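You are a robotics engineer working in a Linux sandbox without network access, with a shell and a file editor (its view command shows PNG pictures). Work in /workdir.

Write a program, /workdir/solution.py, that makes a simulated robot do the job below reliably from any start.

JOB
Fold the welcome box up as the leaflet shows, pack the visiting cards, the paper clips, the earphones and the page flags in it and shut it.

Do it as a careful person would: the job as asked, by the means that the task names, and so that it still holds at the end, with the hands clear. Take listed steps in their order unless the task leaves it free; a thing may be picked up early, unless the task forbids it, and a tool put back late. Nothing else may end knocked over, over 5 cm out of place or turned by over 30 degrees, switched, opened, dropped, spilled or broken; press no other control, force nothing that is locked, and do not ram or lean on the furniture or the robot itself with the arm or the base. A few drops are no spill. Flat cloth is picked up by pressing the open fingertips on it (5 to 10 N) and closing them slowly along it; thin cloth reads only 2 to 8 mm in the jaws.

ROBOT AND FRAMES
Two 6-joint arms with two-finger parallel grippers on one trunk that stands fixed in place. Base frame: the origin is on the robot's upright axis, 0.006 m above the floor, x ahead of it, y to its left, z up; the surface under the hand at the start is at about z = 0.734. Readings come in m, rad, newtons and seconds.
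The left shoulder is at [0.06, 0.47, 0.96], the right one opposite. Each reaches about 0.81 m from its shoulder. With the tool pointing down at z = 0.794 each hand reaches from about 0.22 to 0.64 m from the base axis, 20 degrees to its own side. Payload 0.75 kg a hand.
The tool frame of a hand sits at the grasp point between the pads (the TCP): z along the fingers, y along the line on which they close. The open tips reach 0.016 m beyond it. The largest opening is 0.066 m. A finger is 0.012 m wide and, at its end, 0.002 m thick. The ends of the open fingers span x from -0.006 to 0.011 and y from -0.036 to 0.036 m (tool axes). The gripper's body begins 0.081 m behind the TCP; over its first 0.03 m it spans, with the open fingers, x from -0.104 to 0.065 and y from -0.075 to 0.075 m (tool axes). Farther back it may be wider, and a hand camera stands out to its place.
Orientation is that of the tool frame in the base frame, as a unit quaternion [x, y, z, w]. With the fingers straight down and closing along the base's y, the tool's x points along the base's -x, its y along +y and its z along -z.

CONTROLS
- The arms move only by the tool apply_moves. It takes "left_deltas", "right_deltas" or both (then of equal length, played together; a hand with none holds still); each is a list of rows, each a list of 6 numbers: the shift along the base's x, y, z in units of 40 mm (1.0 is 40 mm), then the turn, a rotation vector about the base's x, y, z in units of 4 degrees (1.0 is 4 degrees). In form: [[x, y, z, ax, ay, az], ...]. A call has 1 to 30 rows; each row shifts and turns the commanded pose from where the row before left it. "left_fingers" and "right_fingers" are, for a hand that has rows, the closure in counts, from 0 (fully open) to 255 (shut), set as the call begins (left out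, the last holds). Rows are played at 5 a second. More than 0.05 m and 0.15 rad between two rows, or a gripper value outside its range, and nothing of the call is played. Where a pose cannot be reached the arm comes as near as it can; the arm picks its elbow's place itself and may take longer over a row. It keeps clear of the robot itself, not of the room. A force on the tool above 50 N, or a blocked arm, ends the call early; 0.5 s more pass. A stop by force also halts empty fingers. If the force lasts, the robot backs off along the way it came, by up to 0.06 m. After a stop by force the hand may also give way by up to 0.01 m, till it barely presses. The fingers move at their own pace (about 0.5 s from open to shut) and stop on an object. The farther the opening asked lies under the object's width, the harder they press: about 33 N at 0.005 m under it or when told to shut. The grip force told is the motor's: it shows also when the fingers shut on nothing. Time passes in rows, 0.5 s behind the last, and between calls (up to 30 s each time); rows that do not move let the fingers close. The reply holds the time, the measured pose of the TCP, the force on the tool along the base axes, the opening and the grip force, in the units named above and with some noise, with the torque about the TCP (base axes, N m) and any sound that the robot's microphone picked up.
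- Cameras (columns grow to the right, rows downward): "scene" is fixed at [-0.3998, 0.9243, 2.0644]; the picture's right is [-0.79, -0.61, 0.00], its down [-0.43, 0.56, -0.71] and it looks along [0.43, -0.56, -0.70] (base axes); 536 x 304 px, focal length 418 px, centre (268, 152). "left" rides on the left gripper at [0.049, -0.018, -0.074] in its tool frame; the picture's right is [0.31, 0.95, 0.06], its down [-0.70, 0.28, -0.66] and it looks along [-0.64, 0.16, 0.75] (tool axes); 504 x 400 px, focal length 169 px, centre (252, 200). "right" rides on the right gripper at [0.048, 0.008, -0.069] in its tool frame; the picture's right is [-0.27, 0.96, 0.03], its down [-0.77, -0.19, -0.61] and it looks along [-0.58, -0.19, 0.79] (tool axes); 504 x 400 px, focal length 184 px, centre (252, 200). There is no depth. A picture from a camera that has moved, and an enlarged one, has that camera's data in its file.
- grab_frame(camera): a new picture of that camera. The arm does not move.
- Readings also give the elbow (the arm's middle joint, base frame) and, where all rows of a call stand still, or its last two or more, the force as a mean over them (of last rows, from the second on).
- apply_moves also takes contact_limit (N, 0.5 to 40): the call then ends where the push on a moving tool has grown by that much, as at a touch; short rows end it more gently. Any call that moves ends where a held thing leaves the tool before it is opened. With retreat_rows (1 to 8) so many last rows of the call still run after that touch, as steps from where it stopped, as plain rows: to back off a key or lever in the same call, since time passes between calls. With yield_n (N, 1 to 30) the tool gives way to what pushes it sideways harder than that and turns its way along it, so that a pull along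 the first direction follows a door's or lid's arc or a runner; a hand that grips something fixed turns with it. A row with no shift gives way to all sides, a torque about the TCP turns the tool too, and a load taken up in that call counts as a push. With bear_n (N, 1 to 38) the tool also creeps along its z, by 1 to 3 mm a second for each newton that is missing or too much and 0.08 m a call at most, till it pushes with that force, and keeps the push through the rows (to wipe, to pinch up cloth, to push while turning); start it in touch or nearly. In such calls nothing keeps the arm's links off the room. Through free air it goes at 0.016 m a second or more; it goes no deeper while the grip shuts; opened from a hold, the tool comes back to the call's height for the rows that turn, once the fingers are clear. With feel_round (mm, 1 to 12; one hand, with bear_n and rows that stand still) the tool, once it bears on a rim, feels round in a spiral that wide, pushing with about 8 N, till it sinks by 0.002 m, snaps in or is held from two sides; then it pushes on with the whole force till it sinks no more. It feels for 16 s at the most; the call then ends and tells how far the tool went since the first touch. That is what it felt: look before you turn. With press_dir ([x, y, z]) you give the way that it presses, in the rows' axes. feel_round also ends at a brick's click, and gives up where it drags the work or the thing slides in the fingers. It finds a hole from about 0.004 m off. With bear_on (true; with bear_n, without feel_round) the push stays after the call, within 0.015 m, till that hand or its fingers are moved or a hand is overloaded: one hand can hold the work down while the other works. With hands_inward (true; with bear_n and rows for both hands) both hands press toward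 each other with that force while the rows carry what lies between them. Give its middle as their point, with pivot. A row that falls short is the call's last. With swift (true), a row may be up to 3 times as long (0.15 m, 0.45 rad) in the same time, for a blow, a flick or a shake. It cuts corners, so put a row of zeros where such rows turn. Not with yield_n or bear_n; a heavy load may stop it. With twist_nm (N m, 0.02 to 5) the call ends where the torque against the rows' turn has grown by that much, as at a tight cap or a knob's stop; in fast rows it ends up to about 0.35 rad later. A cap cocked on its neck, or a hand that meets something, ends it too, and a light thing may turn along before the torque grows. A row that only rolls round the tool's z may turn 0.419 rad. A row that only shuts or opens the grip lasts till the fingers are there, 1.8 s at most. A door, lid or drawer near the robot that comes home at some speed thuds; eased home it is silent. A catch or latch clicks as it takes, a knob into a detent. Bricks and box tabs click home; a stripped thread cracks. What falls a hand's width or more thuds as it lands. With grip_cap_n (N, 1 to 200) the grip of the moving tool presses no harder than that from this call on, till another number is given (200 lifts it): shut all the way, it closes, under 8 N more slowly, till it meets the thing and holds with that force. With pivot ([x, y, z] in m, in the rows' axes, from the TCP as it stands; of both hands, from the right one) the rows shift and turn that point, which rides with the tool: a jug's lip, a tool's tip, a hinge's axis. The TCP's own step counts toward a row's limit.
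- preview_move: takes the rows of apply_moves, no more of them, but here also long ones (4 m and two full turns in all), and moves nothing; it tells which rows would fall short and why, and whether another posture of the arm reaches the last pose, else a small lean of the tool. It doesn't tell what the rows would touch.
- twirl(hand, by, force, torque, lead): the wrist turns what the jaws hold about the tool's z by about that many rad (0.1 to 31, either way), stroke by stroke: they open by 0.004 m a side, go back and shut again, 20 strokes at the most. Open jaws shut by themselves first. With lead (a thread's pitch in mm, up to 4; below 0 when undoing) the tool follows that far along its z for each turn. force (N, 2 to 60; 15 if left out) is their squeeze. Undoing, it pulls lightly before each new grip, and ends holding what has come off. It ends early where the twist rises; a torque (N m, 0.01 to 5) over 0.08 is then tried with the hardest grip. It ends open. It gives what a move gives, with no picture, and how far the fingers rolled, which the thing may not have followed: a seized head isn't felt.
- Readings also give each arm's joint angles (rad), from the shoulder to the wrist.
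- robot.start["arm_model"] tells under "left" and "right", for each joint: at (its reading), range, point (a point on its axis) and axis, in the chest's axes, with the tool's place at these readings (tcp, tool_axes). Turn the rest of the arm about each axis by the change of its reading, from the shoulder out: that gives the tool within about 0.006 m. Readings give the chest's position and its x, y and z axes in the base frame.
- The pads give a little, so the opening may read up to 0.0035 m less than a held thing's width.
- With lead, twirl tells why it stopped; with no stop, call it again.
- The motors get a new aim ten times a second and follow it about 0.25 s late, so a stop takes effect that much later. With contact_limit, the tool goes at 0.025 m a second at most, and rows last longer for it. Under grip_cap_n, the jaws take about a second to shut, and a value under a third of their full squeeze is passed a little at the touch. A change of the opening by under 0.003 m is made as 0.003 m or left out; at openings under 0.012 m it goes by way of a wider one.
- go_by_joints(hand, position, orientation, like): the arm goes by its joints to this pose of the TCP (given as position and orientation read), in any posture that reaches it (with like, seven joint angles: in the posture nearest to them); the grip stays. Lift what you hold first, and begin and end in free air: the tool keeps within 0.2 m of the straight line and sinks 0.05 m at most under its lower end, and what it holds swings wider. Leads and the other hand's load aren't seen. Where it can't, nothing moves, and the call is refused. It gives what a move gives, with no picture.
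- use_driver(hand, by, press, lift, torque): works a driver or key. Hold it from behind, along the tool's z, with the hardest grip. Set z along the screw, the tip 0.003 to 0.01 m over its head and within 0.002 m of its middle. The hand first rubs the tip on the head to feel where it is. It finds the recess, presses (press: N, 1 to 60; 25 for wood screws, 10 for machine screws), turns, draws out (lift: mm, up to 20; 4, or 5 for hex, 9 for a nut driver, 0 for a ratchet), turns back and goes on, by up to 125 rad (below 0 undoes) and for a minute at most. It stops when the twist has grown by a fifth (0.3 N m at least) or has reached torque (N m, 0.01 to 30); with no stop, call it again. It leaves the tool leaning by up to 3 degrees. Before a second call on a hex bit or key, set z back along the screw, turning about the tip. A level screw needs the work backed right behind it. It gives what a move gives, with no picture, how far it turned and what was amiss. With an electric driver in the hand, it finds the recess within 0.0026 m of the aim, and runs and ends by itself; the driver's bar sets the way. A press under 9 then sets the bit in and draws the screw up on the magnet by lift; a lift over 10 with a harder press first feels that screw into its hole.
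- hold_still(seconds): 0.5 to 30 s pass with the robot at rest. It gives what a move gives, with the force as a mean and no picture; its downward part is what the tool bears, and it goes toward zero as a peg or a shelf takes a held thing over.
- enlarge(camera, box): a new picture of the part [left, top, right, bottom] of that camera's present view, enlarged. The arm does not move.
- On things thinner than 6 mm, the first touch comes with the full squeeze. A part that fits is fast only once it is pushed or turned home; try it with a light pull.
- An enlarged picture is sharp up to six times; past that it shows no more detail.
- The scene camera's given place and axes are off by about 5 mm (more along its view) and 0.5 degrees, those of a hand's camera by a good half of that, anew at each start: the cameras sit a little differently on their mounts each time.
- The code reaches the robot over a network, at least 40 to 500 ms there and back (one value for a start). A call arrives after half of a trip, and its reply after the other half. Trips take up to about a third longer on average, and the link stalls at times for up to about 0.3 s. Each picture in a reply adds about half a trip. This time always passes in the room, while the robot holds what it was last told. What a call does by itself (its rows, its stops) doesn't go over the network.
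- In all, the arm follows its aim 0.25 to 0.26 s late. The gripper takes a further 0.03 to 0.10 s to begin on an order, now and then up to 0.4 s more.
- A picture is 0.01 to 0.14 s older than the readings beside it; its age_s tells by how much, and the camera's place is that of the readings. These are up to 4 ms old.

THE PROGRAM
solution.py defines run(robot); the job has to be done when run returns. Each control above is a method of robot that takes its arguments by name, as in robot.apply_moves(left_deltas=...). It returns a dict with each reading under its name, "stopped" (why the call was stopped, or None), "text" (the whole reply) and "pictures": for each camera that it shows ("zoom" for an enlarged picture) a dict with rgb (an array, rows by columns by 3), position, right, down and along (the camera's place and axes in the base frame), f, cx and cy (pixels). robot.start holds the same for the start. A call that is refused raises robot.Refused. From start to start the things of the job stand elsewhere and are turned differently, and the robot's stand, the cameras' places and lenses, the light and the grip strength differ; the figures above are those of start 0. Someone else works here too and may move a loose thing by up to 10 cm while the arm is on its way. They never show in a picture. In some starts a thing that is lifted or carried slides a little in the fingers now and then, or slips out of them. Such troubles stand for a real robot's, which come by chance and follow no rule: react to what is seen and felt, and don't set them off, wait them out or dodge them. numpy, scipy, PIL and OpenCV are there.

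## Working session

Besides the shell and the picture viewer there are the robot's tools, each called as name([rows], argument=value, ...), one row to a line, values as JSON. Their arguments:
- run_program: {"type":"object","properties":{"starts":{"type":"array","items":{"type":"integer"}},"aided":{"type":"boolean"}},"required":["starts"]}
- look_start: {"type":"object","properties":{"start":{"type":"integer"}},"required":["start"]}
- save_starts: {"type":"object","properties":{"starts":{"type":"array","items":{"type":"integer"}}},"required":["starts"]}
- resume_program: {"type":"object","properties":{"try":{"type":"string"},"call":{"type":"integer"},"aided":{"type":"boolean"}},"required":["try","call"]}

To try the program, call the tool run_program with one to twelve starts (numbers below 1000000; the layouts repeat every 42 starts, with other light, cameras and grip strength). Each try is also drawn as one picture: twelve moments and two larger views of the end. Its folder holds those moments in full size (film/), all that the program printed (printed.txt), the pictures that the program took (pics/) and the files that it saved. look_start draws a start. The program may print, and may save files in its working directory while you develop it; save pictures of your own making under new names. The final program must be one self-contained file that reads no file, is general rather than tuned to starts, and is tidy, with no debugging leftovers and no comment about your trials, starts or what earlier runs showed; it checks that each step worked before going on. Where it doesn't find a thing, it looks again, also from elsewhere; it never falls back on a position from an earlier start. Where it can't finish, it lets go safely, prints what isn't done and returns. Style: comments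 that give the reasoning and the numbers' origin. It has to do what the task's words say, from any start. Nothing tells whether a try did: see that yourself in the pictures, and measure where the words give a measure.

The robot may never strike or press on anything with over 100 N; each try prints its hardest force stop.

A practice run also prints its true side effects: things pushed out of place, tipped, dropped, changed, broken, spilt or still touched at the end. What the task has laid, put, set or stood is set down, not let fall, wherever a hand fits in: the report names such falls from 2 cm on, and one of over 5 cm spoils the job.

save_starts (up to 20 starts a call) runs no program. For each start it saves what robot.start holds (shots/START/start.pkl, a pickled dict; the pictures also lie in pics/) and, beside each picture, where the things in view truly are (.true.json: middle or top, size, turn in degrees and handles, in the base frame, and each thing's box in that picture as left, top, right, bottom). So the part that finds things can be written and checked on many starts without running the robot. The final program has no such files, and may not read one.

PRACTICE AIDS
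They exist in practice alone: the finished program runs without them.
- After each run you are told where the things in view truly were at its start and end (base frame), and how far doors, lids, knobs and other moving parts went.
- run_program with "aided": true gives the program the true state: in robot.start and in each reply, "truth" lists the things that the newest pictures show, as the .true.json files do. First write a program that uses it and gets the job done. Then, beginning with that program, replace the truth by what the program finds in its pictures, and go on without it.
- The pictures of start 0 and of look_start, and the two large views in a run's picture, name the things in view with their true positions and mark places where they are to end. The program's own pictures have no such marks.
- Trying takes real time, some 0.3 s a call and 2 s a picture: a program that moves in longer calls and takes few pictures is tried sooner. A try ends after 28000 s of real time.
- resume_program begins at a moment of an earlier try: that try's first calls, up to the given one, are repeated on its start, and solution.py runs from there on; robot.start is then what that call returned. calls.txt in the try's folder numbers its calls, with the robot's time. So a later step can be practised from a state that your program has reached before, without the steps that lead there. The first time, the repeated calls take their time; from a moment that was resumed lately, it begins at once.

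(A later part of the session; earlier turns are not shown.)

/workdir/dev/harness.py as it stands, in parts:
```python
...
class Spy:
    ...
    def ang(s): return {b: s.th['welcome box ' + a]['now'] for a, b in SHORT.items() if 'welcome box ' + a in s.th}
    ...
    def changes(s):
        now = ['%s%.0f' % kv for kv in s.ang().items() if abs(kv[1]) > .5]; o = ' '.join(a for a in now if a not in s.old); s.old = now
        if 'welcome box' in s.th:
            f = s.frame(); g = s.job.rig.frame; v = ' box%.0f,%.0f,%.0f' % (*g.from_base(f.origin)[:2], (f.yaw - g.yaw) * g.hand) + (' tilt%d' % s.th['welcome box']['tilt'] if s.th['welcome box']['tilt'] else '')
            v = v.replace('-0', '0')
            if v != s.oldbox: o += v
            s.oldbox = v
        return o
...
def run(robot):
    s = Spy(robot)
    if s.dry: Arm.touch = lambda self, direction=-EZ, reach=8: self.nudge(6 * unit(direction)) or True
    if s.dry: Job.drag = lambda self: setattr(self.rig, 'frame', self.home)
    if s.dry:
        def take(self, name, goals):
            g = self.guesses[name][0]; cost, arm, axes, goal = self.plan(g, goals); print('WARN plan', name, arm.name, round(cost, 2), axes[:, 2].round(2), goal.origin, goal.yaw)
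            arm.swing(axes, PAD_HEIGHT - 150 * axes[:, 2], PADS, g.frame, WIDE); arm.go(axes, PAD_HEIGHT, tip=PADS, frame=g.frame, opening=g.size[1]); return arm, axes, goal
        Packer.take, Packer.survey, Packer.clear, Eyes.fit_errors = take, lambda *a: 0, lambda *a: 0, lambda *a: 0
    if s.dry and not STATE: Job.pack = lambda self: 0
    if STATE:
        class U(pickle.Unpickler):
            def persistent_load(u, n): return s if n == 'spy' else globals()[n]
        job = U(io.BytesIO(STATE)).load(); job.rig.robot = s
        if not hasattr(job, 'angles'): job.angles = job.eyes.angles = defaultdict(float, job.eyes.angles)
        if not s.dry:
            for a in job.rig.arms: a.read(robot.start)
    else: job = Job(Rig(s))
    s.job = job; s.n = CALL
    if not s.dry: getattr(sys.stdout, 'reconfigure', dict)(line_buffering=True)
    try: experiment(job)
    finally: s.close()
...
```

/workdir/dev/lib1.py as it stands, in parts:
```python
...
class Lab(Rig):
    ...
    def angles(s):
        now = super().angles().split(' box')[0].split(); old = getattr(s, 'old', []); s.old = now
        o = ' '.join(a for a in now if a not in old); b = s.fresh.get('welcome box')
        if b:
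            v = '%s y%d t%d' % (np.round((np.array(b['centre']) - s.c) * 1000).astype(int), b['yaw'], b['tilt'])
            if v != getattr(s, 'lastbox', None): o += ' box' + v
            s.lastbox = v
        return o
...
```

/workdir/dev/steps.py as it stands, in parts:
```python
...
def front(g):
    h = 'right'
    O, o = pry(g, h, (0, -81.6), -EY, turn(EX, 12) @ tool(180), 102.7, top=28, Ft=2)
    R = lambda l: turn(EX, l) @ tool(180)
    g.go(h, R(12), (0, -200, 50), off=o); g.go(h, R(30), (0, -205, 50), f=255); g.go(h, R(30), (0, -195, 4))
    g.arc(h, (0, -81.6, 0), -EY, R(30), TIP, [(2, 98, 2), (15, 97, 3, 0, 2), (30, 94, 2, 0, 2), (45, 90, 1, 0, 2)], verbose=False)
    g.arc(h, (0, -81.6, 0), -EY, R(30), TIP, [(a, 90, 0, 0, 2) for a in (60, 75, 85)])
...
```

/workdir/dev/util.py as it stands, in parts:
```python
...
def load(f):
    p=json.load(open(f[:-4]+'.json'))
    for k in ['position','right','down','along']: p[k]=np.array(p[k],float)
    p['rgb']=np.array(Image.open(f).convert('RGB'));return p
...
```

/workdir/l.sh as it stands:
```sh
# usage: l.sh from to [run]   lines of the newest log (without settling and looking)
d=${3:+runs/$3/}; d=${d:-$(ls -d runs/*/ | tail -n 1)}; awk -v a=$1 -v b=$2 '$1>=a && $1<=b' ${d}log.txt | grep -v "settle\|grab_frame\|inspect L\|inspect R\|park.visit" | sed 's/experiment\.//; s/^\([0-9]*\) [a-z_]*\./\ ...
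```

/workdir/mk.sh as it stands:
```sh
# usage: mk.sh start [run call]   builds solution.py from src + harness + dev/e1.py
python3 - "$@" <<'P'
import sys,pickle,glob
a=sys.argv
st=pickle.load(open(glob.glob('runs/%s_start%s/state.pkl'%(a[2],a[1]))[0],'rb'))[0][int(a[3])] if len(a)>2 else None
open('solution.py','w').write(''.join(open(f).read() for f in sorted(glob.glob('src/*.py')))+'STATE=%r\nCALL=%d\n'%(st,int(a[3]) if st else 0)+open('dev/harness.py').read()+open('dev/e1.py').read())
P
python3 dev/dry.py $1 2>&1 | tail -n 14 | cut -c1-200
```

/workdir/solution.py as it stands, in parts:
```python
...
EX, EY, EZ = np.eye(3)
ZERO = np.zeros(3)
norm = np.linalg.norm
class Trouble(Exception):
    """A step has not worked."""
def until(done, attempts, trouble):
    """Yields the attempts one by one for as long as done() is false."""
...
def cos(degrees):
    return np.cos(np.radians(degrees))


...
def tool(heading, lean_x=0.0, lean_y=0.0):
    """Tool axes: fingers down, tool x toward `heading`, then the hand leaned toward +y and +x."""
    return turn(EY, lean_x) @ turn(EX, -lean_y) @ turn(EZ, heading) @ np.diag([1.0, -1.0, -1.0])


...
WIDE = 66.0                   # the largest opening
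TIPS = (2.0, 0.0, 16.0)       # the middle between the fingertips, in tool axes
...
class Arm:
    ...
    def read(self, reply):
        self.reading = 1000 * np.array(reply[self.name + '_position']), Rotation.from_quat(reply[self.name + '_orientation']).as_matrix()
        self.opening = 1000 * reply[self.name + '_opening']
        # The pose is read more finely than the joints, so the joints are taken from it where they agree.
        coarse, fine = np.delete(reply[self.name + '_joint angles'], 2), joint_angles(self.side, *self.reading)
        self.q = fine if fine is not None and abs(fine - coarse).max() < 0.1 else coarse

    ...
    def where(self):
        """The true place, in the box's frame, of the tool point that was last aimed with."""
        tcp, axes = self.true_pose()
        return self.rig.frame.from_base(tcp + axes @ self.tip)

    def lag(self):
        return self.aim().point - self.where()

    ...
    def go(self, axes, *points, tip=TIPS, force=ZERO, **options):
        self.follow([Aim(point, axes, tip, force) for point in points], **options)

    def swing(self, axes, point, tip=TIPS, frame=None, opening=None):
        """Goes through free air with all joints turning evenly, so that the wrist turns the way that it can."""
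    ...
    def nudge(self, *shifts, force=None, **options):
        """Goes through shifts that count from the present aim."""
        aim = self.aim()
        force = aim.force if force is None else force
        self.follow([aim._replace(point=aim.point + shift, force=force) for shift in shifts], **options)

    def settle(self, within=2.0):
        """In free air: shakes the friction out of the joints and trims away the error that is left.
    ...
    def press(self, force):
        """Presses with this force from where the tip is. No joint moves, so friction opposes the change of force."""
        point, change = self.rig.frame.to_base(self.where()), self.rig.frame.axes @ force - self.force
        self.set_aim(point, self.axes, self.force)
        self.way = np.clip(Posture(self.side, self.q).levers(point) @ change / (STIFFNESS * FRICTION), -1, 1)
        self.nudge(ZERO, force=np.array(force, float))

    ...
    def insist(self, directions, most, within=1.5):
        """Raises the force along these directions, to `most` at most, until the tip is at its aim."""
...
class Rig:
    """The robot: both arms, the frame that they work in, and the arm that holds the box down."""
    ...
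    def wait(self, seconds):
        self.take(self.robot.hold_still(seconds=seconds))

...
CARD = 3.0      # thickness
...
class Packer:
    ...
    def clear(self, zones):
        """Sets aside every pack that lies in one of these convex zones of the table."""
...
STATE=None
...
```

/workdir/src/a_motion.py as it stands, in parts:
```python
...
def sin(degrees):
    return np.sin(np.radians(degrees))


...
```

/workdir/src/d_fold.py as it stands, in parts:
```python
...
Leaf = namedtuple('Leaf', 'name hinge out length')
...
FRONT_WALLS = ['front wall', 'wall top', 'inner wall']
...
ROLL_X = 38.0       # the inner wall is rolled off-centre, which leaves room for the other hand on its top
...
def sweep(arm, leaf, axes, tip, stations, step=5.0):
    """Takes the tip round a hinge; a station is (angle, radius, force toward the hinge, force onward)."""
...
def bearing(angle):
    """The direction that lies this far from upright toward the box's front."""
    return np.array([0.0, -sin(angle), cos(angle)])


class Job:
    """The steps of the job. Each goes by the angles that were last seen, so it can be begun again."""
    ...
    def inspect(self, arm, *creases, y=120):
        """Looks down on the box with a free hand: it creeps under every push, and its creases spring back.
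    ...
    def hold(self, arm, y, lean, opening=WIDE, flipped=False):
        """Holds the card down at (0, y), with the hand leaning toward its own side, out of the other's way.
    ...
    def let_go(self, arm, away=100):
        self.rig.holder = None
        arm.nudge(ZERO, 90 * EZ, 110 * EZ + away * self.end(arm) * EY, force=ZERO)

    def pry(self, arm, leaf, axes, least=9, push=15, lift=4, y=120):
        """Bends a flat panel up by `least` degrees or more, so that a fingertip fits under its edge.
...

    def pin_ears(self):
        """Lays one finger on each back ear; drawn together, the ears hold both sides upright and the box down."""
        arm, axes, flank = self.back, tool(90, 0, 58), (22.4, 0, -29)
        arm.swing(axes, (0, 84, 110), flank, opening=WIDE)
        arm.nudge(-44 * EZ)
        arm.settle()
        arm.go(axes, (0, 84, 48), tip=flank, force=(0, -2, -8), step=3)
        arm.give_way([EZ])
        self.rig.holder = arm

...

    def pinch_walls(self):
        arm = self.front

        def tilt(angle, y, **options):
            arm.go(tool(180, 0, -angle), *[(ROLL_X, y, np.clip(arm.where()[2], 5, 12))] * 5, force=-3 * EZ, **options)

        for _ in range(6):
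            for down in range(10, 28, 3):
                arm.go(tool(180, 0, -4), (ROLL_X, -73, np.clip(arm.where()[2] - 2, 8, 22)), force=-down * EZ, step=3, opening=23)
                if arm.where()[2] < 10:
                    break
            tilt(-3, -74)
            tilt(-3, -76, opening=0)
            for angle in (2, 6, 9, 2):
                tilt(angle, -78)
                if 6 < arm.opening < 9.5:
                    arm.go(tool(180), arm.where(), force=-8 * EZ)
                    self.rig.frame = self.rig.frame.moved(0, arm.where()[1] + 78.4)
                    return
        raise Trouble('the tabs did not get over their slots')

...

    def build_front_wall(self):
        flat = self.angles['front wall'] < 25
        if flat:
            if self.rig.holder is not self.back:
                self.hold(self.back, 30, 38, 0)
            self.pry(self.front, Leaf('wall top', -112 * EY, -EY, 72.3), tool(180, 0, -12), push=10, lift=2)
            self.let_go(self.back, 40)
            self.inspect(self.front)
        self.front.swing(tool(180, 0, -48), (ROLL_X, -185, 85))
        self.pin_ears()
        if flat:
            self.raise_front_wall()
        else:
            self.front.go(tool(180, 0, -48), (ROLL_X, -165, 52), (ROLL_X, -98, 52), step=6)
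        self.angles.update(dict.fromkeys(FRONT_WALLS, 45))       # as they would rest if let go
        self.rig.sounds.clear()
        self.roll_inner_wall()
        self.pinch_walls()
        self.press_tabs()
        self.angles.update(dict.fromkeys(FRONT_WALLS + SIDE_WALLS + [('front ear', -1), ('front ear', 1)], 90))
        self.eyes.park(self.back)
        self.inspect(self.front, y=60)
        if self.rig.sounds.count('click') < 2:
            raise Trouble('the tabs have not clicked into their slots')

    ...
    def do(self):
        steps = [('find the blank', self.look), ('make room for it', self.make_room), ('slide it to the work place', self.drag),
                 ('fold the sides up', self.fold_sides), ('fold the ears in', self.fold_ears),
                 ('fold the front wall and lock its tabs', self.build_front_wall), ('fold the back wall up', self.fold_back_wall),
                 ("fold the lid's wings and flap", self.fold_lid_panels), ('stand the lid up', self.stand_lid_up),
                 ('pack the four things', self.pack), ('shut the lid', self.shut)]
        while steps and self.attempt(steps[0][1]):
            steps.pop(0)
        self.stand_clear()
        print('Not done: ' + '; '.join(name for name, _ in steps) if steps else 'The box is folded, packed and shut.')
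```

```bash
cd /workdir && sh l.sh 308 385 064_start5 | sed 's/build_front_wall\.//; s/ F[-0-9,]* / /'
```

```text
308 TRACK True err 5,1,0.5 at 406,1,-0 t681
308 MEASURE WT=15/14
309 let_go L 3,68,113.9 e2,-1,0 box-5,-1,-1 
313 TRACK True err 5,1,0.5 at 406,1,-0 t690
314 build_front_wall R 39,-186,85.0 e1,-1,0 box-5,-1,0 
315 pin_ears L 0,84,109.8 e0,0,-0 w65.5 
316 pin_ears L 1,85,66.4 e1,1,0 
318 pin_ears L 1,85,48.6 e1,1,1 f0,-2,-8 LS76 RS75 LB81 RB80 
319 raise_front_wall R 39,-206,50.9 e1,-1,1 w0.0 LS77 LB82 RB81 
320 raise_front_wall R 39,-196,3.6 e1,-1,1 
323 raise_front_wall R 40,-105,88.6 e2,-16,-1 f0,2,0 LF77 LB84 RB84 FW51 WT38 IW12 BW1 box-4,-1,0 tilt1 
324 raise_front_wall R 40,-89,92.0 e2,0,2 f0,2,0 LF82 RF81 FW64 WT35 IW10 
325 roll_inner_wall L 2,81,46.6 e2,-1,0 f0,-2,-15 w58.0 LS80 RS78 LF84 RF83 FW67 WT33 IW9 box-4,0,0 
326 roll_inner_wall L 1,81,43.9 e1,0,-1 f0,-2,-15 w51.0 LS84 RS82 LF86 RF85 LB85 
327 roll_inner_wall L 1,81,41.5 e1,1,-0 f0,-2,-15 w45.0 LS88 RS86 LF88 RF86 LB86 RB85 WT32 
328 roll_inner_wall L 1,77,38.5 e1,-1,-1 f0,-2,-15 w39.3 LS92 RS90 LF89 RF88 LB89 RB88 IW8 
329 roll_inner_wall L 1,76,38.5 e1,-2,2 f0,-2,-15 w39.5 LB91 RB90 
330 roll_inner_wall R 35,-71,91.9 e-3,1,1 f0,3,-1 w63.8 RF87 LB92 FW51 WT20 IW2 
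331 roll_inner_wall R 37,-60,88.2 e-1,-1,3 f0,2,-2 w60.5 RF88 RB91 FW64 WT19 
332 insist R 37,-58,89.6 e-1,2,5 f0,4,-4 LB93 RB92 FW68 
333 insist R 37,-58,88.8 e-1,1,4 f0,4,-7 LB94 FW67 
334 insist R 37,-59,88.5 e-1,1,4 f0,5,-10 FW66 
335 insist R 37,-59,88.4 e-1,1,4 f0,5,-11 
336 roll_inner_wall R 37,-44,81.2 e-1,4,10 f0,1,-3 w49.3 LF90 RF90 RB93 FW88 
337 insist R 37,-42,81.0 e-1,6,10 f0,2,-6 FW90 
338 insist R 37,-42,80.9 e-1,6,10 f0,1,-9 
339 insist R 34,-51,56.6 e-4,-3,-15 f0,1,-12 RF89 FW71 
340 insist R 34,-51,56.5 e-4,-3,-15 f0,0,-9 
341 insist R 34,-52,56.0 e-4,-4,-15 f0,-1,-6 RF88 FW67 
342 insist R 35,-53,56.4 e-3,-5,-15 f0,-2,-3 RB94 FW66 
343 roll_inner_wall R 37,-49,50.7 e-1,-5,-7 f0,0,-3 w49.0 LB95 FW67 box-3,0,0 
344 insist R 37,-47,51.1 e-1,-4,-6 f0,1,-0 RF89 FW70 
345 insist R 37,-45,51.5 e-1,-2,-6 f0,1,3 FW74 box-3,0,1 
346 insist R 37,-44,53.1 e-1,-1,-4 f0,0,6 LB96 RB95 FW76 
347 insist R 38,-43,53.9 e0,0,-3 f0,-1,8 FW77 BW1 box-3,0,1 tilt1 
348 insist R 40,-43,55.3 e2,0,-2 f0,-2,11 FW78 
349 roll_inner_wall R 39,-49,38.3 e1,-6,-5 f0,0,-3 w46.2 RS91 LB94 RB93 FW64 box-3,0,1 
350 insist R 39,-47,39.6 e1,-3,-4 f0,2,-1 FW68 
351 insist R 39,-44,41.1 e1,-1,-2 f0,3,1 LB95 RB94 FW73 
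352 roll_inner_wall R 39,-53,28.2 e1,-5,-3 f0,0,-2 w40.8 FW65 
353 insist R 39,-51,28.7 e1,-2,-3 f0,2,-2 FW68 
354 insist R 39,-50,28.8 e1,-2,-3 f0,2,-0 FW69 
355 insist R 39,-47,31.4 e1,1,0 f0,2,2 FW73 BW1 box-3,0,1 tilt1 
356 roll_inner_wall R 39,-59,21.9 e1,-4,-2 f0,0,-2 w34.3 LB94 FW68 box-3,0,1 
357 insist R 39,-57,21.5 e1,-3,-3 f0,2,-1 FW70 
358 insist R 39,-54,23.4 e1,1,-1 f0,2,-0 FW74 
359 roll_inner_wall R 39,-64,18.2 e1,-4,-2 f0,0,-1 w27.8 FW70 box-3,1,1 
360 insist R 39,-61,19.1 e1,-1,-1 f0,2,-1 FW74 
361 pinch_walls R 40,-78,14.4 e2,-5,-3 f0,0,-10 w23.8 LF89 FW72 WT23 IW4 
362 pinch_walls R 40,-79,13.9 e2,-6,2 f0,0,-13 w24.8 WT24 IW5 
363 pinch_walls R 40,-79,13.8 e2,-6,2 f0,0,-16 w25.0 FW71 
364 pinch_walls R 40,-80,13.3 e2,-7,1 f0,0,-19 w25.5 FW70 WT25 IW6 
365 pinch_walls R 40,-81,12.8 e2,-8,1 f0,0,-22 w25.7 FW68 WT27 
366 pinch_walls R 41,-89,7.5 e3,-16,-3 f0,0,-25 w27.8 RF88 FW57 WT36 IW12 
367 tilt R 42,-76,14.1 e4,-2,7 f0,0,-3 LS91 RS90 RF89 LB95 RB95 FW80 WT21 IW4 STOP stopped in row 9 (right hand): the held thing left the tool; the comma
368 tilt R 42,-74,14.2 e4,0,7 f0,0,-3 LS92 RS91 LB94 RB94 FW81 
369 tilt R 42,-78,16.3 e4,-2,4 f0,0,-3 w5.3 LF90 RF90 FW90 WT8 IW-4 
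370 tilt R 42,-77,16.4 e4,1,4 f0,0,-3 IW-1 
371 tilt R 41,-77,16.6 e3,1,5 f0,0,-3 WT4 IW-3 
372 tilt R 42,-76,16.2 e4,2,4 f0,0,-3 WT1 IW-4 
373 pinch_walls R 41,-78,15.8 e-1,-2,-0 f0,0,-8 RB93 WT11 box-3,0,0 
374 let_go L -3,78,143.3 e-3,0,-3 LS85 LB78 RB78 box-3,1,0 
375 press_tabs L -68,-70,50.3 e-4,6,-9 w0.0 box-3,0,1 
380 touch L -64,-79,55.1 e0,-3,5 WT10 box-7,-5,4 
381 press L -78,-76,40.4 e-13,3,-15 f0,0,-15 LS84 box-6,-3,4 
382 press_tabs R 42,-79,14.6 e0,-2,-2 w13.8 RS82 LF88 RF88 FW84 WT19 IW5 
383 press_tabs R 43,-80,15.9 e1,-3,-0 w5.7 LS83 LF89 RF89 FW89 WT12 IW1 box-5,-3,4 
384 press L -80,-75,40.1 e-2,0,-0 f0,0,-19 LS80 LF90 WT11 
385 press_tabs R 43,-79,15.9 e1,-2,-0 w13.5 LS52 RS81 LF81 RF87 FW77 WT14 IW2 box-7,2,5 
```

```bash
cd /workdir
ls runs | tail -n 12; sh l.sh 300 380 059_start14 | sed 's/build_front_wall\.//; s/ F[-0-9,]* / /' | tail -n 52
```

```text
059_start14
060_start14
061_start14
062_start14
063_start0
063_start16
063_start2
063_start5
064_start0
064_start16
064_start2
064_start5
320 raise_front_wall R 38,-196,4.5 e0,-1,2 
323 raise_front_wall R 42,-108,86.8 e4,-19,-3 f0,2,0 RS77 LF78 LB95 RB83 FW50 WT32 IW8 BW4 box2,3,1 tilt4 
324 raise_front_wall R 42,-90,91.6 e4,-1,2 f0,2,0 LS81 RS76 LF84 RF82 LB93 RB82 FW65 WT28 IW7 box2,4,1 tilt4 
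325 raise_front_wall L 2,81,45.9 e2,-1,0 f0,-2,-15 w58.3 LS82 RS78 LF85 RF84 LB91 FW68 WT26 IW6 BW3 box2,4,1 tilt3 
326 raise_front_wall L 2,79,43.8 e2,-1,-0 f0,-2,-15 w52.5 LS85 RS81 LF87 RF85 FW70 WT25 BW1 box2,4,1 tilt1 
327 raise_front_wall L 1,78,41.2 e1,-2,-1 f0,-2,-15 w45.5 LS88 RS85 LF88 RF87 LB92 FW71 box2,4,1 
328 raise_front_wall L 1,78,38.3 e1,0,-1 f0,-2,-15 w39.0 LS91 RS89 LF89 RF88 RB83 
329 raise_front_wall L 1,75,38.6 e1,-3,2 f0,-2,-15 w39.0 LB96 RB87 
330 roll_inner_wall R 37,-58,85.5 e-1,2,1 f0,2,-2 w32.0 LF90 RF90 LB97 RB89 FW90 WT27 IW7 
331 roll_inner_wall R 37,-43,74.3 e-1,4,3 f0,1,-3 w45.2 LB98 WT46 IW12 
332 insist R 38,-43,73.0 e0,5,2 f0,-1,-3 LS92 WT48 
333 insist R 40,-47,71.3 e2,1,0 f0,-4,-3 IW11 
334 roll_inner_wall R 40,-43,58.7 e2,0,1 f0,0,-3 w48.5 RS90 LB99 RB90 WT68 IW12 
335 roll_inner_wall R 40,-43,43.7 e2,0,1 f0,0,-3 w48.5 RS89 WT92 
336 roll_inner_wall R 40,-45,36.5 e2,3,5 f0,0,-2 w40.5 RS90 WT98 IW21 
337 insist R 40,-46,33.5 e2,2,2 f0,0,-5 IW25 
338 insist R 40,-46,32.3 e2,2,1 f0,0,-6 WT99 IW28 
339 roll_inner_wall R 39,-49,30.0 e1,6,6 f0,0,-2 w34.0 WT98 IW34 
340 insist R 38,-49,28.0 e0,5,4 f0,-1,-5 IW37 
341 insist R 37,-53,22.3 e-1,1,-2 f0,-2,-6 IW50 
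342 roll_inner_wall R 36,-54,21.9 e-2,6,2 f0,0,-1 w27.5 IW52 
343 insist R 36,-54,21.7 e-2,5,2 f0,-2,-1 IW53 
344 insist R 36,-57,20.7 e-2,3,1 f0,-5,-1 IW58 
345 pinch_walls R 35,-68,15.3 e-3,5,-3 f0,0,-10 w23.8 WT97 IW60 
346 pinch_walls R 35,-67,12.1 e-3,6,-1 f0,0,-13 w24.8 WT98 
347 tilt R 35,-67,12.0 e-3,7,-0 f0,0,-4 WT97 
348 tilt R 35,-68,12.0 e-3,8,0 f0,0,-4 w23.5 FW89 WT94 IW65 
349 tilt R 35,-69,12.7 e-3,9,1 f0,0,-4 WT92 IW70 
350 tilt R 35,-70,13.3 e-3,8,1 f0,0,-4 RB89 WT87 IW77 box2,3,0 
351 tilt R 35,-71,13.4 e-3,7,0 f0,0,-4 WT80 IW87 
352 tilt R 35,-72,14.0 e-3,6,1 f0,0,-4 IW88 
353 pinch_walls R 33,-72,7.0 e-5,1,-5 f0,0,-10 w23.0 LB98 WT79 
354 tilt R 34,-72,4.4 e-4,2,-3 f0,0,-4 
355 tilt R 34,-76,4.0 e-4,0,-0 f0,0,-4 w8.5 FW90 WT69 IW111 
356 tilt R 34,-75,3.9 e-4,3,-0 f0,0,-4 
357 tilt R 34,-76,3.7 e-4,3,-0 f0,0,-8 WT71 IW109 
358 let_go L -2,74,146.9 e-2,-3,1 LB84 RB83 
359 press_tabs L -65,-78,90.4 e-3,-2,0 w0.0 
360 press_tabs L -65,-77,60.1 e-3,-1,0 box2,4,0 
362 touch L -64,-77,52.4 e-2,-1,1 WT72 
363 touch L -63,-78,52.1 e-1,-2,3 
364 press L -68,-79,51.3 e-5,-1,-1 f0,0,-12 
365 press_tabs R 34,-75,3.4 e-4,3,-0 f0,0,-8 w9.0 WT74 IW106 
366 press L -69,-79,50.2 e-1,1,-1 f0,0,-24 WT76 IW105 
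367 press_tabs R 35,-75,3.1 e-3,3,-1 f0,0,-8 w9.0 WT77 IW103 
368 press L -69,-79,50.0 e0,0,-0 f0,0,-32 WT78 
369 press_tabs R 35,-75,2.9 e-3,3,-1 f0,0,-8 w9.0 IW102 
370 press_tabs R 37,-78,3.1 e-1,1,-1 w30.0 LF91 RF91 FW91 WT80 IW99 click click
371 press_tabs FW90 
372 press_tabs R 38,-76,102.6 e0,2,-1 
373 let_go L -68,71,159.5 e1,0,-1 LF90 RF90 box1,7,0 
378 TRACK 371 0.90 err -1,-2,0.1 
```

```bash
cd /workdir && grep -n "pinch_walls\|tilt R\|click" runs/060_start14/log.txt | grep -v grab | cut -d: -f2- | sed 's/build_front_wall\.//; s/ F[-0-9,]* / /' | cut -c1-130 | head -20; cat dev/e1.py; cat dev/dry.py
```

```text
364 experiment.press_tabs R 37,-77,2.9 e-1,4,-1 w13.2 LS91 FW89 WT86 IW93 click click
def experiment(job):
    job.do()
import sys,pickle,importlib.util,numpy as np,io,contextlib
sys.path.insert(0,'dev')
n=int(sys.argv[1])
class Dry:
    Refused=KeyError
    def __init__(s):
        s.start=pickle.load(open(f'shots/{n}/start.pkl','rb'));s.r=dict(s.start);s.r['text']='heard: click, click';s.r['stopped']=None
    def apply_moves(s,**k): return s.r
    def hold_still(s,**k): return s.r
    def grab_frame(s,**k): return dict(pictures=s.r['pictures'])
    def enlarge(s,**k): return dict(pictures={'zoom':s.r['pictures']['scene']})
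b=io.StringIO(); sys.path.insert(0,'.'); import solution
try:
    with contextlib.redirect_stdout(b): solution.run(Dry())
finally: print('\n'.join(l for l in b.getvalue().split('\n') if 'UNREACH' in l or 'WARN' in l)[:1800] or 'dry ok')
```

```bash
cd /workdir && python3 - <<'P'
import re
s=open('src/d_fold.py').read()
a=s.index("    def pin_ears(self):"); b=s.index("    def pinch_walls(self):")
s=s[:a]+'''    def push_wall_upright(self, y):
        """From under the inner wall, spreads the fingers till the lower one holds the front wall's outside at `y`.

        Pushed at the far end alone, the weak crease at the wall's top would bend instead of the one at its foot.
        """
        arm = self.front
        # The fingers open at once, so they do it in steps: else the upper one would jump the inner wall's edge.
        for point, lean, opening in (((-142, 60), 40, 16), ((-130, 67), 50, 33), ((-115, 72), 60, 50), ((-95, 76), 66, 50)):
            arm.go(tool(180, 0, -lean), (ROLL_X, *point), tip=(3, opening / 2, 16), force=2 * EY, step=5, opening=opening)
        arm.go(tool(180, 0, -66), (ROLL_X, y, 39), tip=(3, -25, 16), force=6 * EY, step=4)
        arm.insist([EY], 13, within=2)

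    def raise_front_wall(self):
        arm, axes = self.front, tool(180, 0, -30)
        for least in until(lambda: self.angles['front wall'] > 33, (9, 14, 18), 'the front wall would not come up'):
            if self.rig.holder is not self.back:
                self.hold(self.back, 30, 38, 0)
                self.inspect(arm)
            self.pry(arm, Leaf('wall top', -112 * EY, -EY, 72.3), tool(180, 0, -12), least, push=10, lift=2)
            arm.swing(axes, (ROLL_X, -205, 50), opening=0)
            arm.go(axes, (ROLL_X, -195, 3))
            arm.settle(1.5)
            sweep(arm, Leaf('front wall', np.array([ROLL_X, -81.6, 0.0]), -EY, 102.7), axes, TIPS, [(2, 98, 2, 0), (15, 96, 3, 2), (30, 91, 2, 2)])
            self.push_wall_upright(-81)
            self.rig.wait(12)
            arm.nudge(-50 * EY, -90 * EY + 40 * EZ, force=ZERO, step=10)
            self.angles.update({'front wall': 52, 'wall top': 15})
            self.let_go(self.back, 40)
            self.inspect(arm, ['front wall', 'wall top'])

    def pin_ears(self):
        """Lays one finger on each back ear; drawn together, the ears hold both sides upright and the box down."""
        arm, axes, flank = self.back, tool(90, 0, 58), (22.4, 0, -29)
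        arm.swing(axes, (0, 84, 110), flank, opening=WIDE)
        arm.nudge(-44 * EZ)
        arm.settle()
        arm.go(axes, (0, 84, 48), tip=flank, force=(0, -2, -8), step=3)
        for opening in (60, 54, 48, 42, 38):
            arm.go(axes, (0, 70 + opening / 5, arm.where()[2] - 2), tip=flank, force=(0, -2, -15), step=3, opening=opening)
        # The ears turn on their creases, so only the table's friction keeps the box from sliding.
        arm.press((0, -2, -27))
        if not 32 < arm.where()[2] < 43:        # 38 with the sides upright
            raise Trouble('the fingers have missed the back ears')
        self.rig.holder = arm

    def roll_inner_wall(self):
        """One finger holds the front wall up from outside while the other turns the inner wall over the ears."""
        arm, wall = self.front, 86
        ridge = np.array([ROLL_X, -81.6, CARD / 2]) + 49.3 * bearing(90 - wall)
        arm.go(tool(180, 0, -40), (ROLL_X, -185, 55))
        self.push_wall_upright(ridge[1] - 2)
        # The bends of the two top creases, and a lean that keeps the outer finger below the wall's top.
        for top, inner, lean in ((42, 13, 53), (60, 15, 38), (77, 15, 26), (90, 20, 20), (92, 38, 14), (92, 53, 8), (92, 64, 5)):
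            ahead = bearing(-wall - top - inner)
            point = ridge + 6.5 * bearing(90 - wall - top) + 35 * bearing(90 - wall - top - inner) - 2 * ahead
            opening = (point[1] - ridge[1] + 2.5) / cos(lean)
            arm.go(tool(180, 0, -lean), point, tip=(3, opening / 2, 16), force=3 * ahead + 2 * EY, step=4, opening=opening)
            if not arm.insist([EY, EZ], 11, within=3) and norm(arm.lag()) > 16:
                raise Trouble('the inner wall has jammed')

'''+s[b:]
a=s.index("    def build_front_wall(self):"); b=s.index("        self.rig.sounds.clear()")
s=s[:a]+'''    def lock_front_wall(self):
        self.front.swing(tool(180, 0, -40), (ROLL_X, -195, 110), opening=0)
        self.pin_ears()
        self.angles.update(dict.fromkeys(FRONT_WALLS, 45))       # as they would rest if let go
'''+s[b:]
s=s.replace("('fold the front wall and lock its tabs', self.build_front_wall)","('fold the front wall up', self.raise_front_wall), ('lock its tabs', self.lock_front_wall)")
s=s.replace("if 6 < arm.opening < 9.5:","if 6 < arm.opening < 9.5 and arm.where()[2] < 14:")
open('src/d_fold.py','w').write(s)

# multi-state harness
h=open('dev/harness.py').read()
h=h.replace("job = U(io.BytesIO(STATE)).load(); job.rig.robot = s",
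"""jobs = [(U(io.BytesIO(b)).load(), c) for b, c in STATE]
        job, CALL = jobs[0] if s.dry else min(jobs, key=lambda j: sum(norm(a.reading[0] - 1000 * np.array(robot.start[a.name + '_position'])) for a in j[0].rig.arms)); job.rig.robot = s""")
h=h.replace("    else: job = Job(Rig(s))","    else: job = Job(Rig(s)); CALL = 0")
open('dev/harness.py','w').write(h)
open('mk.sh','w').write('''# usage: mk.sh start  |  mk.sh start run call [start run call ...]   builds solution.py from src + harness + dev/e1.py
python3 - "$@" <<'P'
import sys,pickle,glob
a=sys.argv[1:]
st=[(pickle.load(open('runs/%s_start%s/state.pkl'%(r,n),'rb'))[0][int(c)],int(c)) for n,r,c in zip(a[::3],a[1::3],a[2::3])]
open('solution.py','w').write(''.join(open(f).read() for f in sorted(glob.glob('src/*.py')))+'STATE=%r\\n'%st+open('dev/harness.py').read()+open('dev/e1.py').read())
P
python3 dev/dry.py $1 2>&1 | tail -n 14 | cut -c1-200
''')
open('dev/e1.py','w').write('''def experiment(job):
    job.raise_front_wall()
    job.lock_front_wall()
''')
P
sh mk.sh 16 064 228 2 064 267 5 064 308
```

```text
Traceback (most recent call last):
  File "/workdir/dev/dry.py", line 3, in <module>
    n=int(sys.argv[1])
          ~~~~~~~~^^^
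IndexError: list index out of range  File "<stdin>", line 82
    open('mk.sh','w').write('''# usage: mk.sh start  |  mk.sh start run call [start run call ...]   builds solution.py from src + harness + dev/e1.py
                            ^
SyntaxError: unterminated triple-quoted string literal (detected at line 87)
bash: syntax error near unexpected token `('
bash: `open('dev/e1.py','w').write('''def experiment(job):'
```

```bash
cd /workdir && python3 - <<'EOF'
import re
s=open('src/d_fold.py').read()
a=s.index("    def pin_ears(self):"); b=s.index("    def pinch_walls(self):")
s=s[:a]+'''    def push_wall_upright(self, y):
        """From under the inner wall, spreads the fingers till the lower one holds the front wall's outside at `y`.

        Pushed at the far end alone, the weak crease at the wall's top would bend instead of the one at its foot.
        """
        arm = self.front
        # The fingers open at once, so they do it in steps: else the upper one would jump the inner wall's edge.
        for point, lean, opening in (((-142, 60), 40, 16), ((-130, 67), 50, 33), ((-115, 72), 60, 50), ((-95, 76), 66, 50)):
            arm.go(tool(180, 0, -lean), (ROLL_X, *point), tip=(3, opening / 2, 16), force=2 * EY, step=5, opening=opening)
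        arm.go(tool(180, 0, -66), (ROLL_X, y, 39), tip=(3, -25, 16), force=6 * EY, step=4)
        arm.insist([EY], 13, within=2)

    def raise_front_wall(self):
        arm, axes = self.front, tool(180, 0, -30)
        for least in until(lambda: self.angles['front wall'] > 33, (9, 14, 18), 'the front wall would not come up'):
            if self.rig.holder is not self.back:
                self.hold(self.back, 30, 38, 0)
                self.inspect(arm)
            self.pry(arm, Leaf('wall top', -112 * EY, -EY, 72.3), tool(180, 0, -12), least, push=10, lift=2)
            arm.swing(axes, (ROLL_X, -205, 50), opening=0)
            arm.go(axes, (ROLL_X, -195, 3))
            arm.settle(1.5)
            sweep(arm, Leaf('front wall', np.array([ROLL_X, -81.6, 0.0]), -EY, 102.7), axes, TIPS, [(2, 98, 2, 0), (15, 96, 3, 2), (30, 91, 2, 2)])
            self.push_wall_upright(-81)
            self.rig.wait(12)
            arm.nudge(-50 * EY, -90 * EY + 40 * EZ, force=ZERO, step=10)
            self.angles.update({'front wall': 52, 'wall top': 15})
            self.let_go(self.back, 40)
            self.inspect(arm, ['front wall', 'wall top'])

    def pin_ears(self):
        """Lays one finger on each back ear; drawn together, the ears hold both sides upright and the box down."""
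        arm, axes, flank = self.back, tool(90, 0, 58), (22.4, 0, -29)
        arm.swing(axes, (0, 84, 110), flank, opening=WIDE)
        arm.nudge(-44 * EZ)
        arm.settle()
        arm.go(axes, (0, 84, 48), tip=flank, force=(0, -2, -8), step=3)
        for opening in (60, 54, 48, 42, 38):
            arm.go(axes, (0, 70 + opening / 5, arm.where()[2] - 2), tip=flank, force=(0, -2, -15), step=3, opening=opening)
        # The ears turn on their creases, so only the table's friction keeps the box from sliding.
        arm.press((0, -2, -27))
        if not 32 < arm.where()[2] < 43:        # 38 with the sides upright
            raise Trouble('the fingers have missed the back ears')
        self.rig.holder = arm

    def roll_inner_wall(self):
        """One finger holds the front wall up from outside while the other turns the inner wall over the ears."""
        arm, wall = self.front, 86
        ridge = np.array([ROLL_X, -81.6, CARD / 2]) + 49.3 * bearing(90 - wall)
        arm.go(tool(180, 0, -40), (ROLL_X, -185, 55))
        self.push_wall_upright(ridge[1] - 2)
        # The bends of the two top creases, and a lean that keeps the outer finger below the wall's top.
        for top, inner, lean in ((42, 13, 53), (60, 15, 38), (77, 15, 26), (90, 20, 20), (92, 38, 14), (92, 53, 8), (92, 64, 5)):
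            ahead = bearing(-wall - top - inner)
            point = ridge + 6.5 * bearing(90 - wall - top) + 35 * bearing(90 - wall - top - inner) - 2 * ahead
            opening = (point[1] - ridge[1] + 2.5) / cos(lean)
            arm.go(tool(180, 0, -lean), point, tip=(3, opening / 2, 16), force=3 * ahead + 2 * EY, step=4, opening=opening)
            if not arm.insist([EY, EZ], 11, within=3) and norm(arm.lag()) > 16:
                raise Trouble('the inner wall has jammed')

'''+s[b:]
a=s.index("    def build_front_wall(self):"); b=s.index("        self.rig.sounds.clear()")
s=s[:a]+'''    def lock_front_wall(self):
        self.front.swing(tool(180, 0, -40), (ROLL_X, -195, 110), opening=0)
        self.pin_ears()
        self.angles.update(dict.fromkeys(FRONT_WALLS, 45))       # as they would rest if let go
'''+s[b:]
s=s.replace("('fold the front wall and lock its tabs', self.build_front_wall)","('fold the front wall up', self.raise_front_wall), ('lock its tabs', self.lock_front_wall)")
s=s.replace("if 6 < arm.opening < 9.5:","if 6 < arm.opening < 9.5 and arm.where()[2] < 14:")
open('src/d_fold.py','w').write(s)

h=open('dev/harness.py').read()
h=h.replace("job = U(io.BytesIO(STATE)).load(); job.rig.robot = s",
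"""jobs = [(U(io.BytesIO(b)).load(), c) for b, c in STATE]
        job, CALL = jobs[0] if s.dry else min(jobs, key=lambda j: sum(norm(a.reading[0] - 1000 * np.array(robot.start[a.name + '_position'])) for a in j[0].rig.arms)); job.rig.robot = s""")
h=h.replace("    else: job = Job(Rig(s))","    else: job = Job(Rig(s)); CALL = 0")
open('dev/harness.py','w').write(h)
EOF
cat > mk.sh <<'EOF'
# usage: mk.sh start  |  mk.sh start run call [start run call ...]   builds solution.py from src + harness + dev/e1.py
python3 - "$@" <<'P'
import sys,pickle,glob
a=sys.argv[1:]
st=[(pickle.load(open('runs/%s_start%s/state.pkl'%(r,n),'rb'))[0][int(c)],int(c)) for n,r,c in zip(a[::3],a[1::3],a[2::3])]
open('solution.py','w').write(''.join(open(f).read() for f in sorted(glob.glob('src/*.py')))+'STATE=%r\n'%st+open('dev/harness.py').read()+open('dev/e1.py').read())
P
python3 dev/dry.py $(($1 % 42)) 2>&1 | tail -n 14 | cut -c1-200
EOF
cat > dev/e1.py <<'EOF'
def experiment(job):
    job.raise_front_wall()
    job.lock_front_wall()
EOF
sh mk.sh 16 064 228 2 064 267 5 064 308
```

```text
dry ok
```

resume_program(try="064_start16", call=228, aided=true)

```text
start 16: the program ran to its end; ended at 695 s after 101 calls; force stops 0; side effects: none; picture: runs/065_start16/film.png
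truly, at the start (base frame, m): welcome box middle [0.366, -0.017, 0.749], turned -2.0 degrees; visiting cards middle [0.567, 0.383, 0.758], turned -18.0 degrees; welcome box inside top [0.366, -0.015, 0.751], turned -2.0 degrees; paper clips middle [0.58, -0.365, 0.757], turned 79.0 degrees; earphones middle [0.421, -0.372, 0.759], turned 132.0 degrees; page flags middle [0.61, 0.256, 0.756], turned 101.0 degrees; welcome box back wall middle [0.371, 0.089, 0.749], turned to -0.0 degrees (shut 90.0, open 0.0); welcome box left back ear middle [0.26, 0.093, 0.749], turned to 0.0 degrees (shut 90.0, open 0.0); welcome box lid middle [0.375, 0.19, 0.749], turned to 0.0 degrees (shut 90.0, open 0.0); welcome box left lid wing middle [0.274, 0.197, 0.749], turned to 0.0 degrees (shut 90.0, open 0.0); welcome box left side middle [0.255, -0.013, 0.749], turned to 0.0 degrees (shut 90.0, open 0.0); welcome box right back ear middle [0.482, 0.084, 0.749], turned to 0.0 degrees (shut 90.0, open 0.0); welcome box right lid wing middle [0.476, 0.189, 0.749], turned to 0.0 degrees (shut 90.0, open 0.0); welcome box lid flap middle [0.379, 0.286, 0.749], turned to 0.0 degrees (shut 90.0, open 0.0); welcome box inner wall middle [0.36, -0.179, 0.749], turned to 0.0 degrees (shut 90.0, open 0.0); welcome box wall top middle [0.361, -0.151, 0.749], turned to -0.0 degrees (shut 90.0, open 0.0)
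truly, at the end (base frame, m): welcome box middle [0.405, 0.005, 0.749], turned 0.0 degrees; visiting cards middle [0.567, 0.383, 0.758], turned -18.0 degrees; welcome box inside top [0.405, 0.007, 0.751], turned 0.0 degrees; paper clips middle [0.58, -0.365, 0.757], turned 79.0 degrees; earphones middle [0.421, -0.372, 0.759], turned 132.0 degrees; page flags middle [0.61, 0.256, 0.756], turned 101.0 degrees; welcome box wall top middle [0.405, -0.074, 0.798], turned to 89.7 degrees (shut 90.0, open 0.0); welcome box right front ear middle [0.462, -0.073, 0.774], turned to 89.6 degrees (shut 90.0, open 0.0); welcome box inner wall middle [0.405, -0.07, 0.774], turned to 89.4 degrees (shut 90.0, open 0.0); welcome box front wall middle [0.405, -0.077, 0.774], turned to 89.4 degrees (shut 90.0, open 0.0); welcome box left front ear middle [0.347, -0.074, 0.774], turned to 89.6 degrees (shut 90.0, open 0.0); welcome box right side middle [0.491, 0.005, 0.774], turned to 89.2 degrees (shut 90.0, open 0.0); welcome box left side middle [0.318, 0.005, 0.774], turned to 89.1 degrees (shut 90.0, open 0.0); welcome box right back ear middle [0.464, 0.089, 0.774], turned to 77.9 degrees (shut 90.0, open 0.0); welcome box left back ear middle [0.344, 0.089, 0.774], turned to 77.5 degrees (shut 90.0, open 0.0); welcome box back wall middle [0.404, 0.111, 0.749], turned to -0.0 degrees (shut 90.0, open 0.0)
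truly, parts that move: welcome box back wall turns from 90 (shut) to 0 (open) degrees: -0 at the start, -0.2 to 0.1 on the way, -0 at the end; welcome box left back ear turns from 90 (shut) to 0 (open) degrees: 0 at the start, 0 to 130.9 on the way, 77.5 at the end; welcome box lid turns from 90 (shut) to 0 (open) degrees: 0 at the start, 0 to 0.1 on the way, 0 at the end; welcome box left lid wing turns from 90 (shut) to 0 (open) degrees: 0 at the start, 0 to 0 on the way, 0 at the end; welcome box left side turns from 90 (shut) to 0 (open) degrees: 0 at the start, 0 to 132 on the way, 89.1 at the end; welcome box right back ear turns from 90 (shut) to 0 (open) degrees: 0 at the start, 0 to 131.8 on the way, 77.9 at the end; welcome box right lid wing turns from 90 (shut) to 0 (open) degrees: 0 at the start, 0 to 0 on the way, 0 at the end; welcome box lid flap turns from 90 (shut) to 0 (open) degrees: 0 at the start, 0 to 0 on the way, 0 at the end
```

```bash
cd /workdir && cat > l2.sh <<'EOF'
sh l.sh "$@" | sed 's/ F[-0-9,]* / /; s/push_wall_upright/pwu/; s/roll_inner_wall/roll/; s/pinch_walls/pinch/; s/raise_front_wall/rfw/; s/press_tabs/tabs/' | cut -c1-125
EOF
sh l2.sh 232 330
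```

```text
235 rfw R 36,-161,45.8 e-2,0,0 f0,3,1 FW11 WT35 IW13 
236 pwu R 35,-143,59.8 e-3,-1,-0 f0,2,0 w15.6 FW20 WT42 IW14 
237 pwu R 35,-131,67.4 e-3,-1,0 f0,2,0 w32.4 FW27 WT47 
238 pwu R 38,-117,72.8 e0,-2,1 f0,2,0 w50.4 FW42 WT43 IW12 
239 pwu R 38,-96,77.9 e0,-1,2 f0,2,0 w50.4 LF79 RF79 FW60 WT40 IW11 
240 pwu R 35,-81,39.8 e-3,0,1 f0,6,0 LF100 RF100 FW93 WT23 IW5 
241 rfw IW4 
242 rfw R 38,-171,79.4 e0,0,0 LF78 RF78 FW53 WT21 
243 let_go L 3,72,112.4 e3,2,-1 box-4,0,0 
247 TRACK True err 3,2,-0.0 at 405,3,-1 t567
247 MEASURE FW=40/53 WT=47/21
248 lock_front_wall R 38,-196,110.3 e0,-1,0 w0.0 box-3,-2,0 
249 pin_ears L 2,86,110.2 e2,2,0 w65.6 
250 pin_ears L 2,87,66.3 e2,3,0 
254 pin_ears L 0,83,49.0 e0,-1,1 f0,-2,-8 LS75 LB79 RB80 
255 pin_ears L 0,80,46.8 e0,-2,-0 f0,-2,-15 w58.4 LS78 RS76 LB83 RB83 FW52 
256 pin_ears L 1,79,45.2 e1,-2,0 f0,-2,-15 w52.8 LS82 RS79 LF80 RF79 LB84 RB84 FW51 
257 pin_ears L 1,79,42.4 e1,-1,-1 f0,-2,-15 w45.6 LS85 RS82 LF83 RF81 FW50 box-2,-2,0 
258 pin_ears L 1,78,39.9 e1,-1,-1 f0,-2,-15 w39.6 LS88 RS86 LF86 RF84 LB85 
259 pin_ears L 1,75,39.6 e1,-2,2 f0,-2,-15 w39.2 LS89 LB88 RB87 
260 press L 1,75,38.3 e0,0,-1 f0,-2,-27 LS90 RS88 LF87 RF85 
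261 roll R 38,-185,57.0 e0,0,2 RF86 
262 pwu R 35,-138,60.5 e-3,4,1 f0,2,0 w16.0 LF88 
263 pwu R 35,-127,68.0 e-3,3,1 f0,2,0 w32.8 RB86 
264 pwu R 36,-113,73.0 e-2,2,1 f0,2,0 w50.0 RF87 FW61 
265 pwu R 35,-94,77.1 e-3,1,1 f0,2,0 w50.0 LF89 RF88 FW75 
266 pwu R 33,-84,40.4 e-5,3,1 f0,6,0 LF90 RF90 RB87 FW90 WT25 IW5 
267 insist R 33,-84,40.2 e-5,3,1 f0,3,0 
268 insist R 34,-84,39.5 e-4,3,0 f0,0,0 WT26 
269 insist R 39,-88,38.6 e1,-1,-0 f0,-3,0 LS91 RF89 FW88 
270 roll R 40,-58,77.4 e2,-3,-2 f0,4,-2 w53.6 RF90 FW90 WT36 IW8 
271 insist R 36,-52,79.2 e-2,3,-0 f0,7,-3 LB89 WT39 IW10 
272 roll R 36,-45,69.0 e-2,2,1 f0,3,-3 w51.2 LS90 WT53 IW13 
273 roll R 36,-42,56.8 e-2,2,1 f0,2,-3 w48.0 LS91 RB88 WT69 IW14 
274 roll R 36,-41,46.4 e-2,3,3 f0,1,-3 w45.2 RS89 RB87 WT84 
275 insist R 36,-42,44.0 e-2,3,1 f0,1,-4 WT88 
276 roll R 36,-47,35.7 e-2,2,4 f0,0,-2 w39.6 RS90 LB88 RB86 WT98 IW19 
277 insist R 36,-47,34.1 e-2,2,2 f0,1,-5 FW91 WT99 IW21 
278 roll R 36,-52,29.8 e-2,3,5 f0,0,-2 w32.0 RB85 FW90 WT98 IW33 STOP stopped in row 2 (right hand): the held thing left the 
279 roll R 36,-52,29.6 e-2,3,5 f0,0,-2 w32.0 LS92 LB86 RB82 
280 insist R 37,-52,27.6 e-1,3,3 f0,0,-5 RB81 WT99 IW36 
281 insist R 36,-53,25.1 e-2,2,0 f0,-1,-6 RS91 IW40 
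282 roll R 36,-57,22.2 e-2,3,1 f0,-1,-1 w27.2 IW48 
283 insist R 36,-57,22.2 e-2,3,1 f0,-2,-1 
284 insist R 36,-57,22.1 e-2,3,1 f0,-3,-2 RB80 
285 insist R 36,-58,21.4 e-2,2,0 f0,-4,-2 IW50 
286 pinch R 37,-73,15.1 e-1,0,-4 f0,0,-10 w22.8 RS92 LB85 RB79 WT98 IW59 box-2,-3,-1 
287 pinch R 36,-74,14.9 e-2,-1,2 f0,0,-13 w21.6 FW89 WT97 IW61 STOP stopped in row 2 (right hand): the held thing left the to
288 pinch R 37,-74,15.0 e-1,-1,2 f0,0,-13 w21.6 LB84 RB78 IW62 
289 pinch R 37,-74,15.0 e-1,-1,2 f0,0,-16 w21.6 
290 pinch R 37,-74,15.0 e-1,-1,2 f0,0,-19 w21.2 box-2,-3,0 
291 pinch R 37,-74,15.0 e-1,-1,2 f0,0,-22 w21.2 
292 pinch R 37,-74,15.0 e-1,-1,2 f0,0,-25 w21.2 WT96 IW63 
293 tilt R 37,-73,13.7 e-1,1,2 f0,0,-3 WT95 IW65 box-2,-2,0 
294 tilt R 37,-74,13.5 e-1,2,2 f0,0,-3 w22.0 WT94 IW66 box-1,-2,0 
295 tilt R 37,-74,14.4 e-1,4,2 f0,0,-3 WT92 IW69 box-2,-2,0 
296 tilt R 37,-76,15.0 e-1,2,3 f0,0,-3 WT79 IW90 box-1,-2,0 
297 tilt R 37,-78,15.0 e-1,0,3 f0,0,-3 WT71 IW102 
298 tilt R 38,-78,14.6 e0,0,3 f0,0,-3 IW103 
299 pinch R 33,-78,1.5 e-5,-5,-11 f0,0,-10 w22.8 
300 tilt R 35,-77,3.0 e-3,-3,-2 f0,0,-3 LB83 WT72 IW97 
301 tilt R 37,-78,3.0 e-1,-2,-2 f0,0,-3 w8.4 LB84 RB80 FW90 WT69 IW111 box0,-1,1 
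302 tilt R 37,-78,2.7 e-1,0,-2 f0,0,-3 WT68 IW112 
303 pinch R 37,-78,2.7 e0,0,0 f0,0,-8 WT70 IW110 
304 let_go L 2,75,147.9 e1,1,-2 LB78 RB78 box0,-2,1 
305 tabs L -68,-71,51.7 e-4,5,-7 w0.0 
310 touch L -64,-76,51.7 e0,0,2 
311 touch L -64,-76,51.6 e0,0,4 
312 press L -65,-74,50.3 e0,2,-1 f0,0,-15 
313 tabs R 37,-77,2.5 e1,1,-0 w13.2 IW109 
314 tabs R 37,-78,2.5 e1,1,-0 w8.4 IW110 box-1,-1,1 
315 press L -64,-73,50.0 e0,0,0 f0,0,-19 
316 tabs R 37,-78,2.4 e1,0,-0 w13.6 IW109 
317 tabs R 37,-78,2.3 e1,0,-0 w8.4 IW110 box0,-2,1 
318 press L -65,-71,47.4 e0,1,-1 f0,0,-23 
319 tabs R 37,-79,2.5 e0,-1,-0 w13.2 LS89 RS89 WT90 IW90 box-1,-2,1 click click
320 press L -65,-69,44.3 e0,0,-0 f0,0,-20 
321 tabs FW89 IW89 
322 let_go L -62,79,157.3 e3,-1,3 
323 release_wall R 38,-79,2.7 e2,0,-0 w36.0 box0,1,1 
324 release_wall R 36,-79,99.5 e0,-1,-3 
329 TRACK True err 3,1,0.3 at 408,6,0 t695
```

```bash
cd /workdir && python3 - <<'EOF'
h=open('dev/harness.py').read()
h=h.replace("""if abs(kv[1]) > .5]; o = ' '.join""","""if abs(kv[1]) > .5]; A = s.ang()
        if A.get('IW', 0) > 55 and s.job.rig.sounds.count('click') < 2 or 'click' in s.r.get('text', ''):
            c = np.cumsum([A['FW'], A['WT'], A['IW']]); now.append('tab%.1f,%.1f' % (-81.6 - cos(c) @ [49.3, 6.5, 49.9], 1.5 + sin(c) @ [49.3, 6.5, 49.9]))
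        o = ' '.join""")
open('dev/harness.py','w').write(h)
EOF
sh mk.sh 2 064 267 5 064 308; sed -n 76,80p runs/065_start16/calls.txt | cut -c1-200; grep "^30[4-9] " runs/065_start16/log.txt | cut -c1-150
```

```text
    ~~~~~~~~~^^^^^^^^^^^^^^^^^^^^^^^^^^^
  File "/workdir/solution.py", line 1725, in g
    f(self, *a, **k); s = self.robot
    ~^^^^^^^^^^^^^^^
  File "/workdir/solution.py", line 376, in play
    self.take(reply)
    ~~~~~~~~~^^^^^^^
  File "/workdir/solution.py", line 1708, in _take
    s.f.write('%d %s%s %s %s%s\n' % (s.n, s.caller(), o.replace('-0,', '0,'), s.changes(), ' '.join(self.sounds[n:]), ' STOP ' + reply['stopped'][:70] if reply['stopped'] else ' '.join(l for l in repl
                                                                              ~~~~~~~~~^^
  File "/workdir/solution.py", line 1671, in changes
    c = np.cumsum([A['FW'], A['WT'], A['IW']]); now.append('tab%.1f,%.1f' % (-81.6 - cos(c) @ [49.3, 6.5, 49.9], 1.5 + sin(c) @ [49.3, 6.5, 49.9]))
                   ~^^^^^^
KeyError: 'FW'
76 153.0 s grab_frame
77 159.4 s apply_moves
78 160.8 s apply_moves
79 162.2 s apply_moves
80 163.8 s apply_moves
304 press_tabs.let_go L 2,75,147.9 e1,1,-2 F0,-1,5 LB78 RB78 box0,-2,1 
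305 lock_front_wall.press_tabs L -68,-71,51.7 e-4,5,-7 F3,-6,-1 w0.0  
306 press_tabs.settle L -64,-75,55.7 e0,1,-3 F1,-1,-0  
307 press_tabs.settle L -65,-75,55.3 e-1,1,-4 F-1,1,-0  
308 press_tabs.settle L -65,-75,57.2 e-1,1,-2 F1,0,-2  
309 press_tabs.settle L -64,-76,58.7 e0,0,-0 F-1,2,-2  
```

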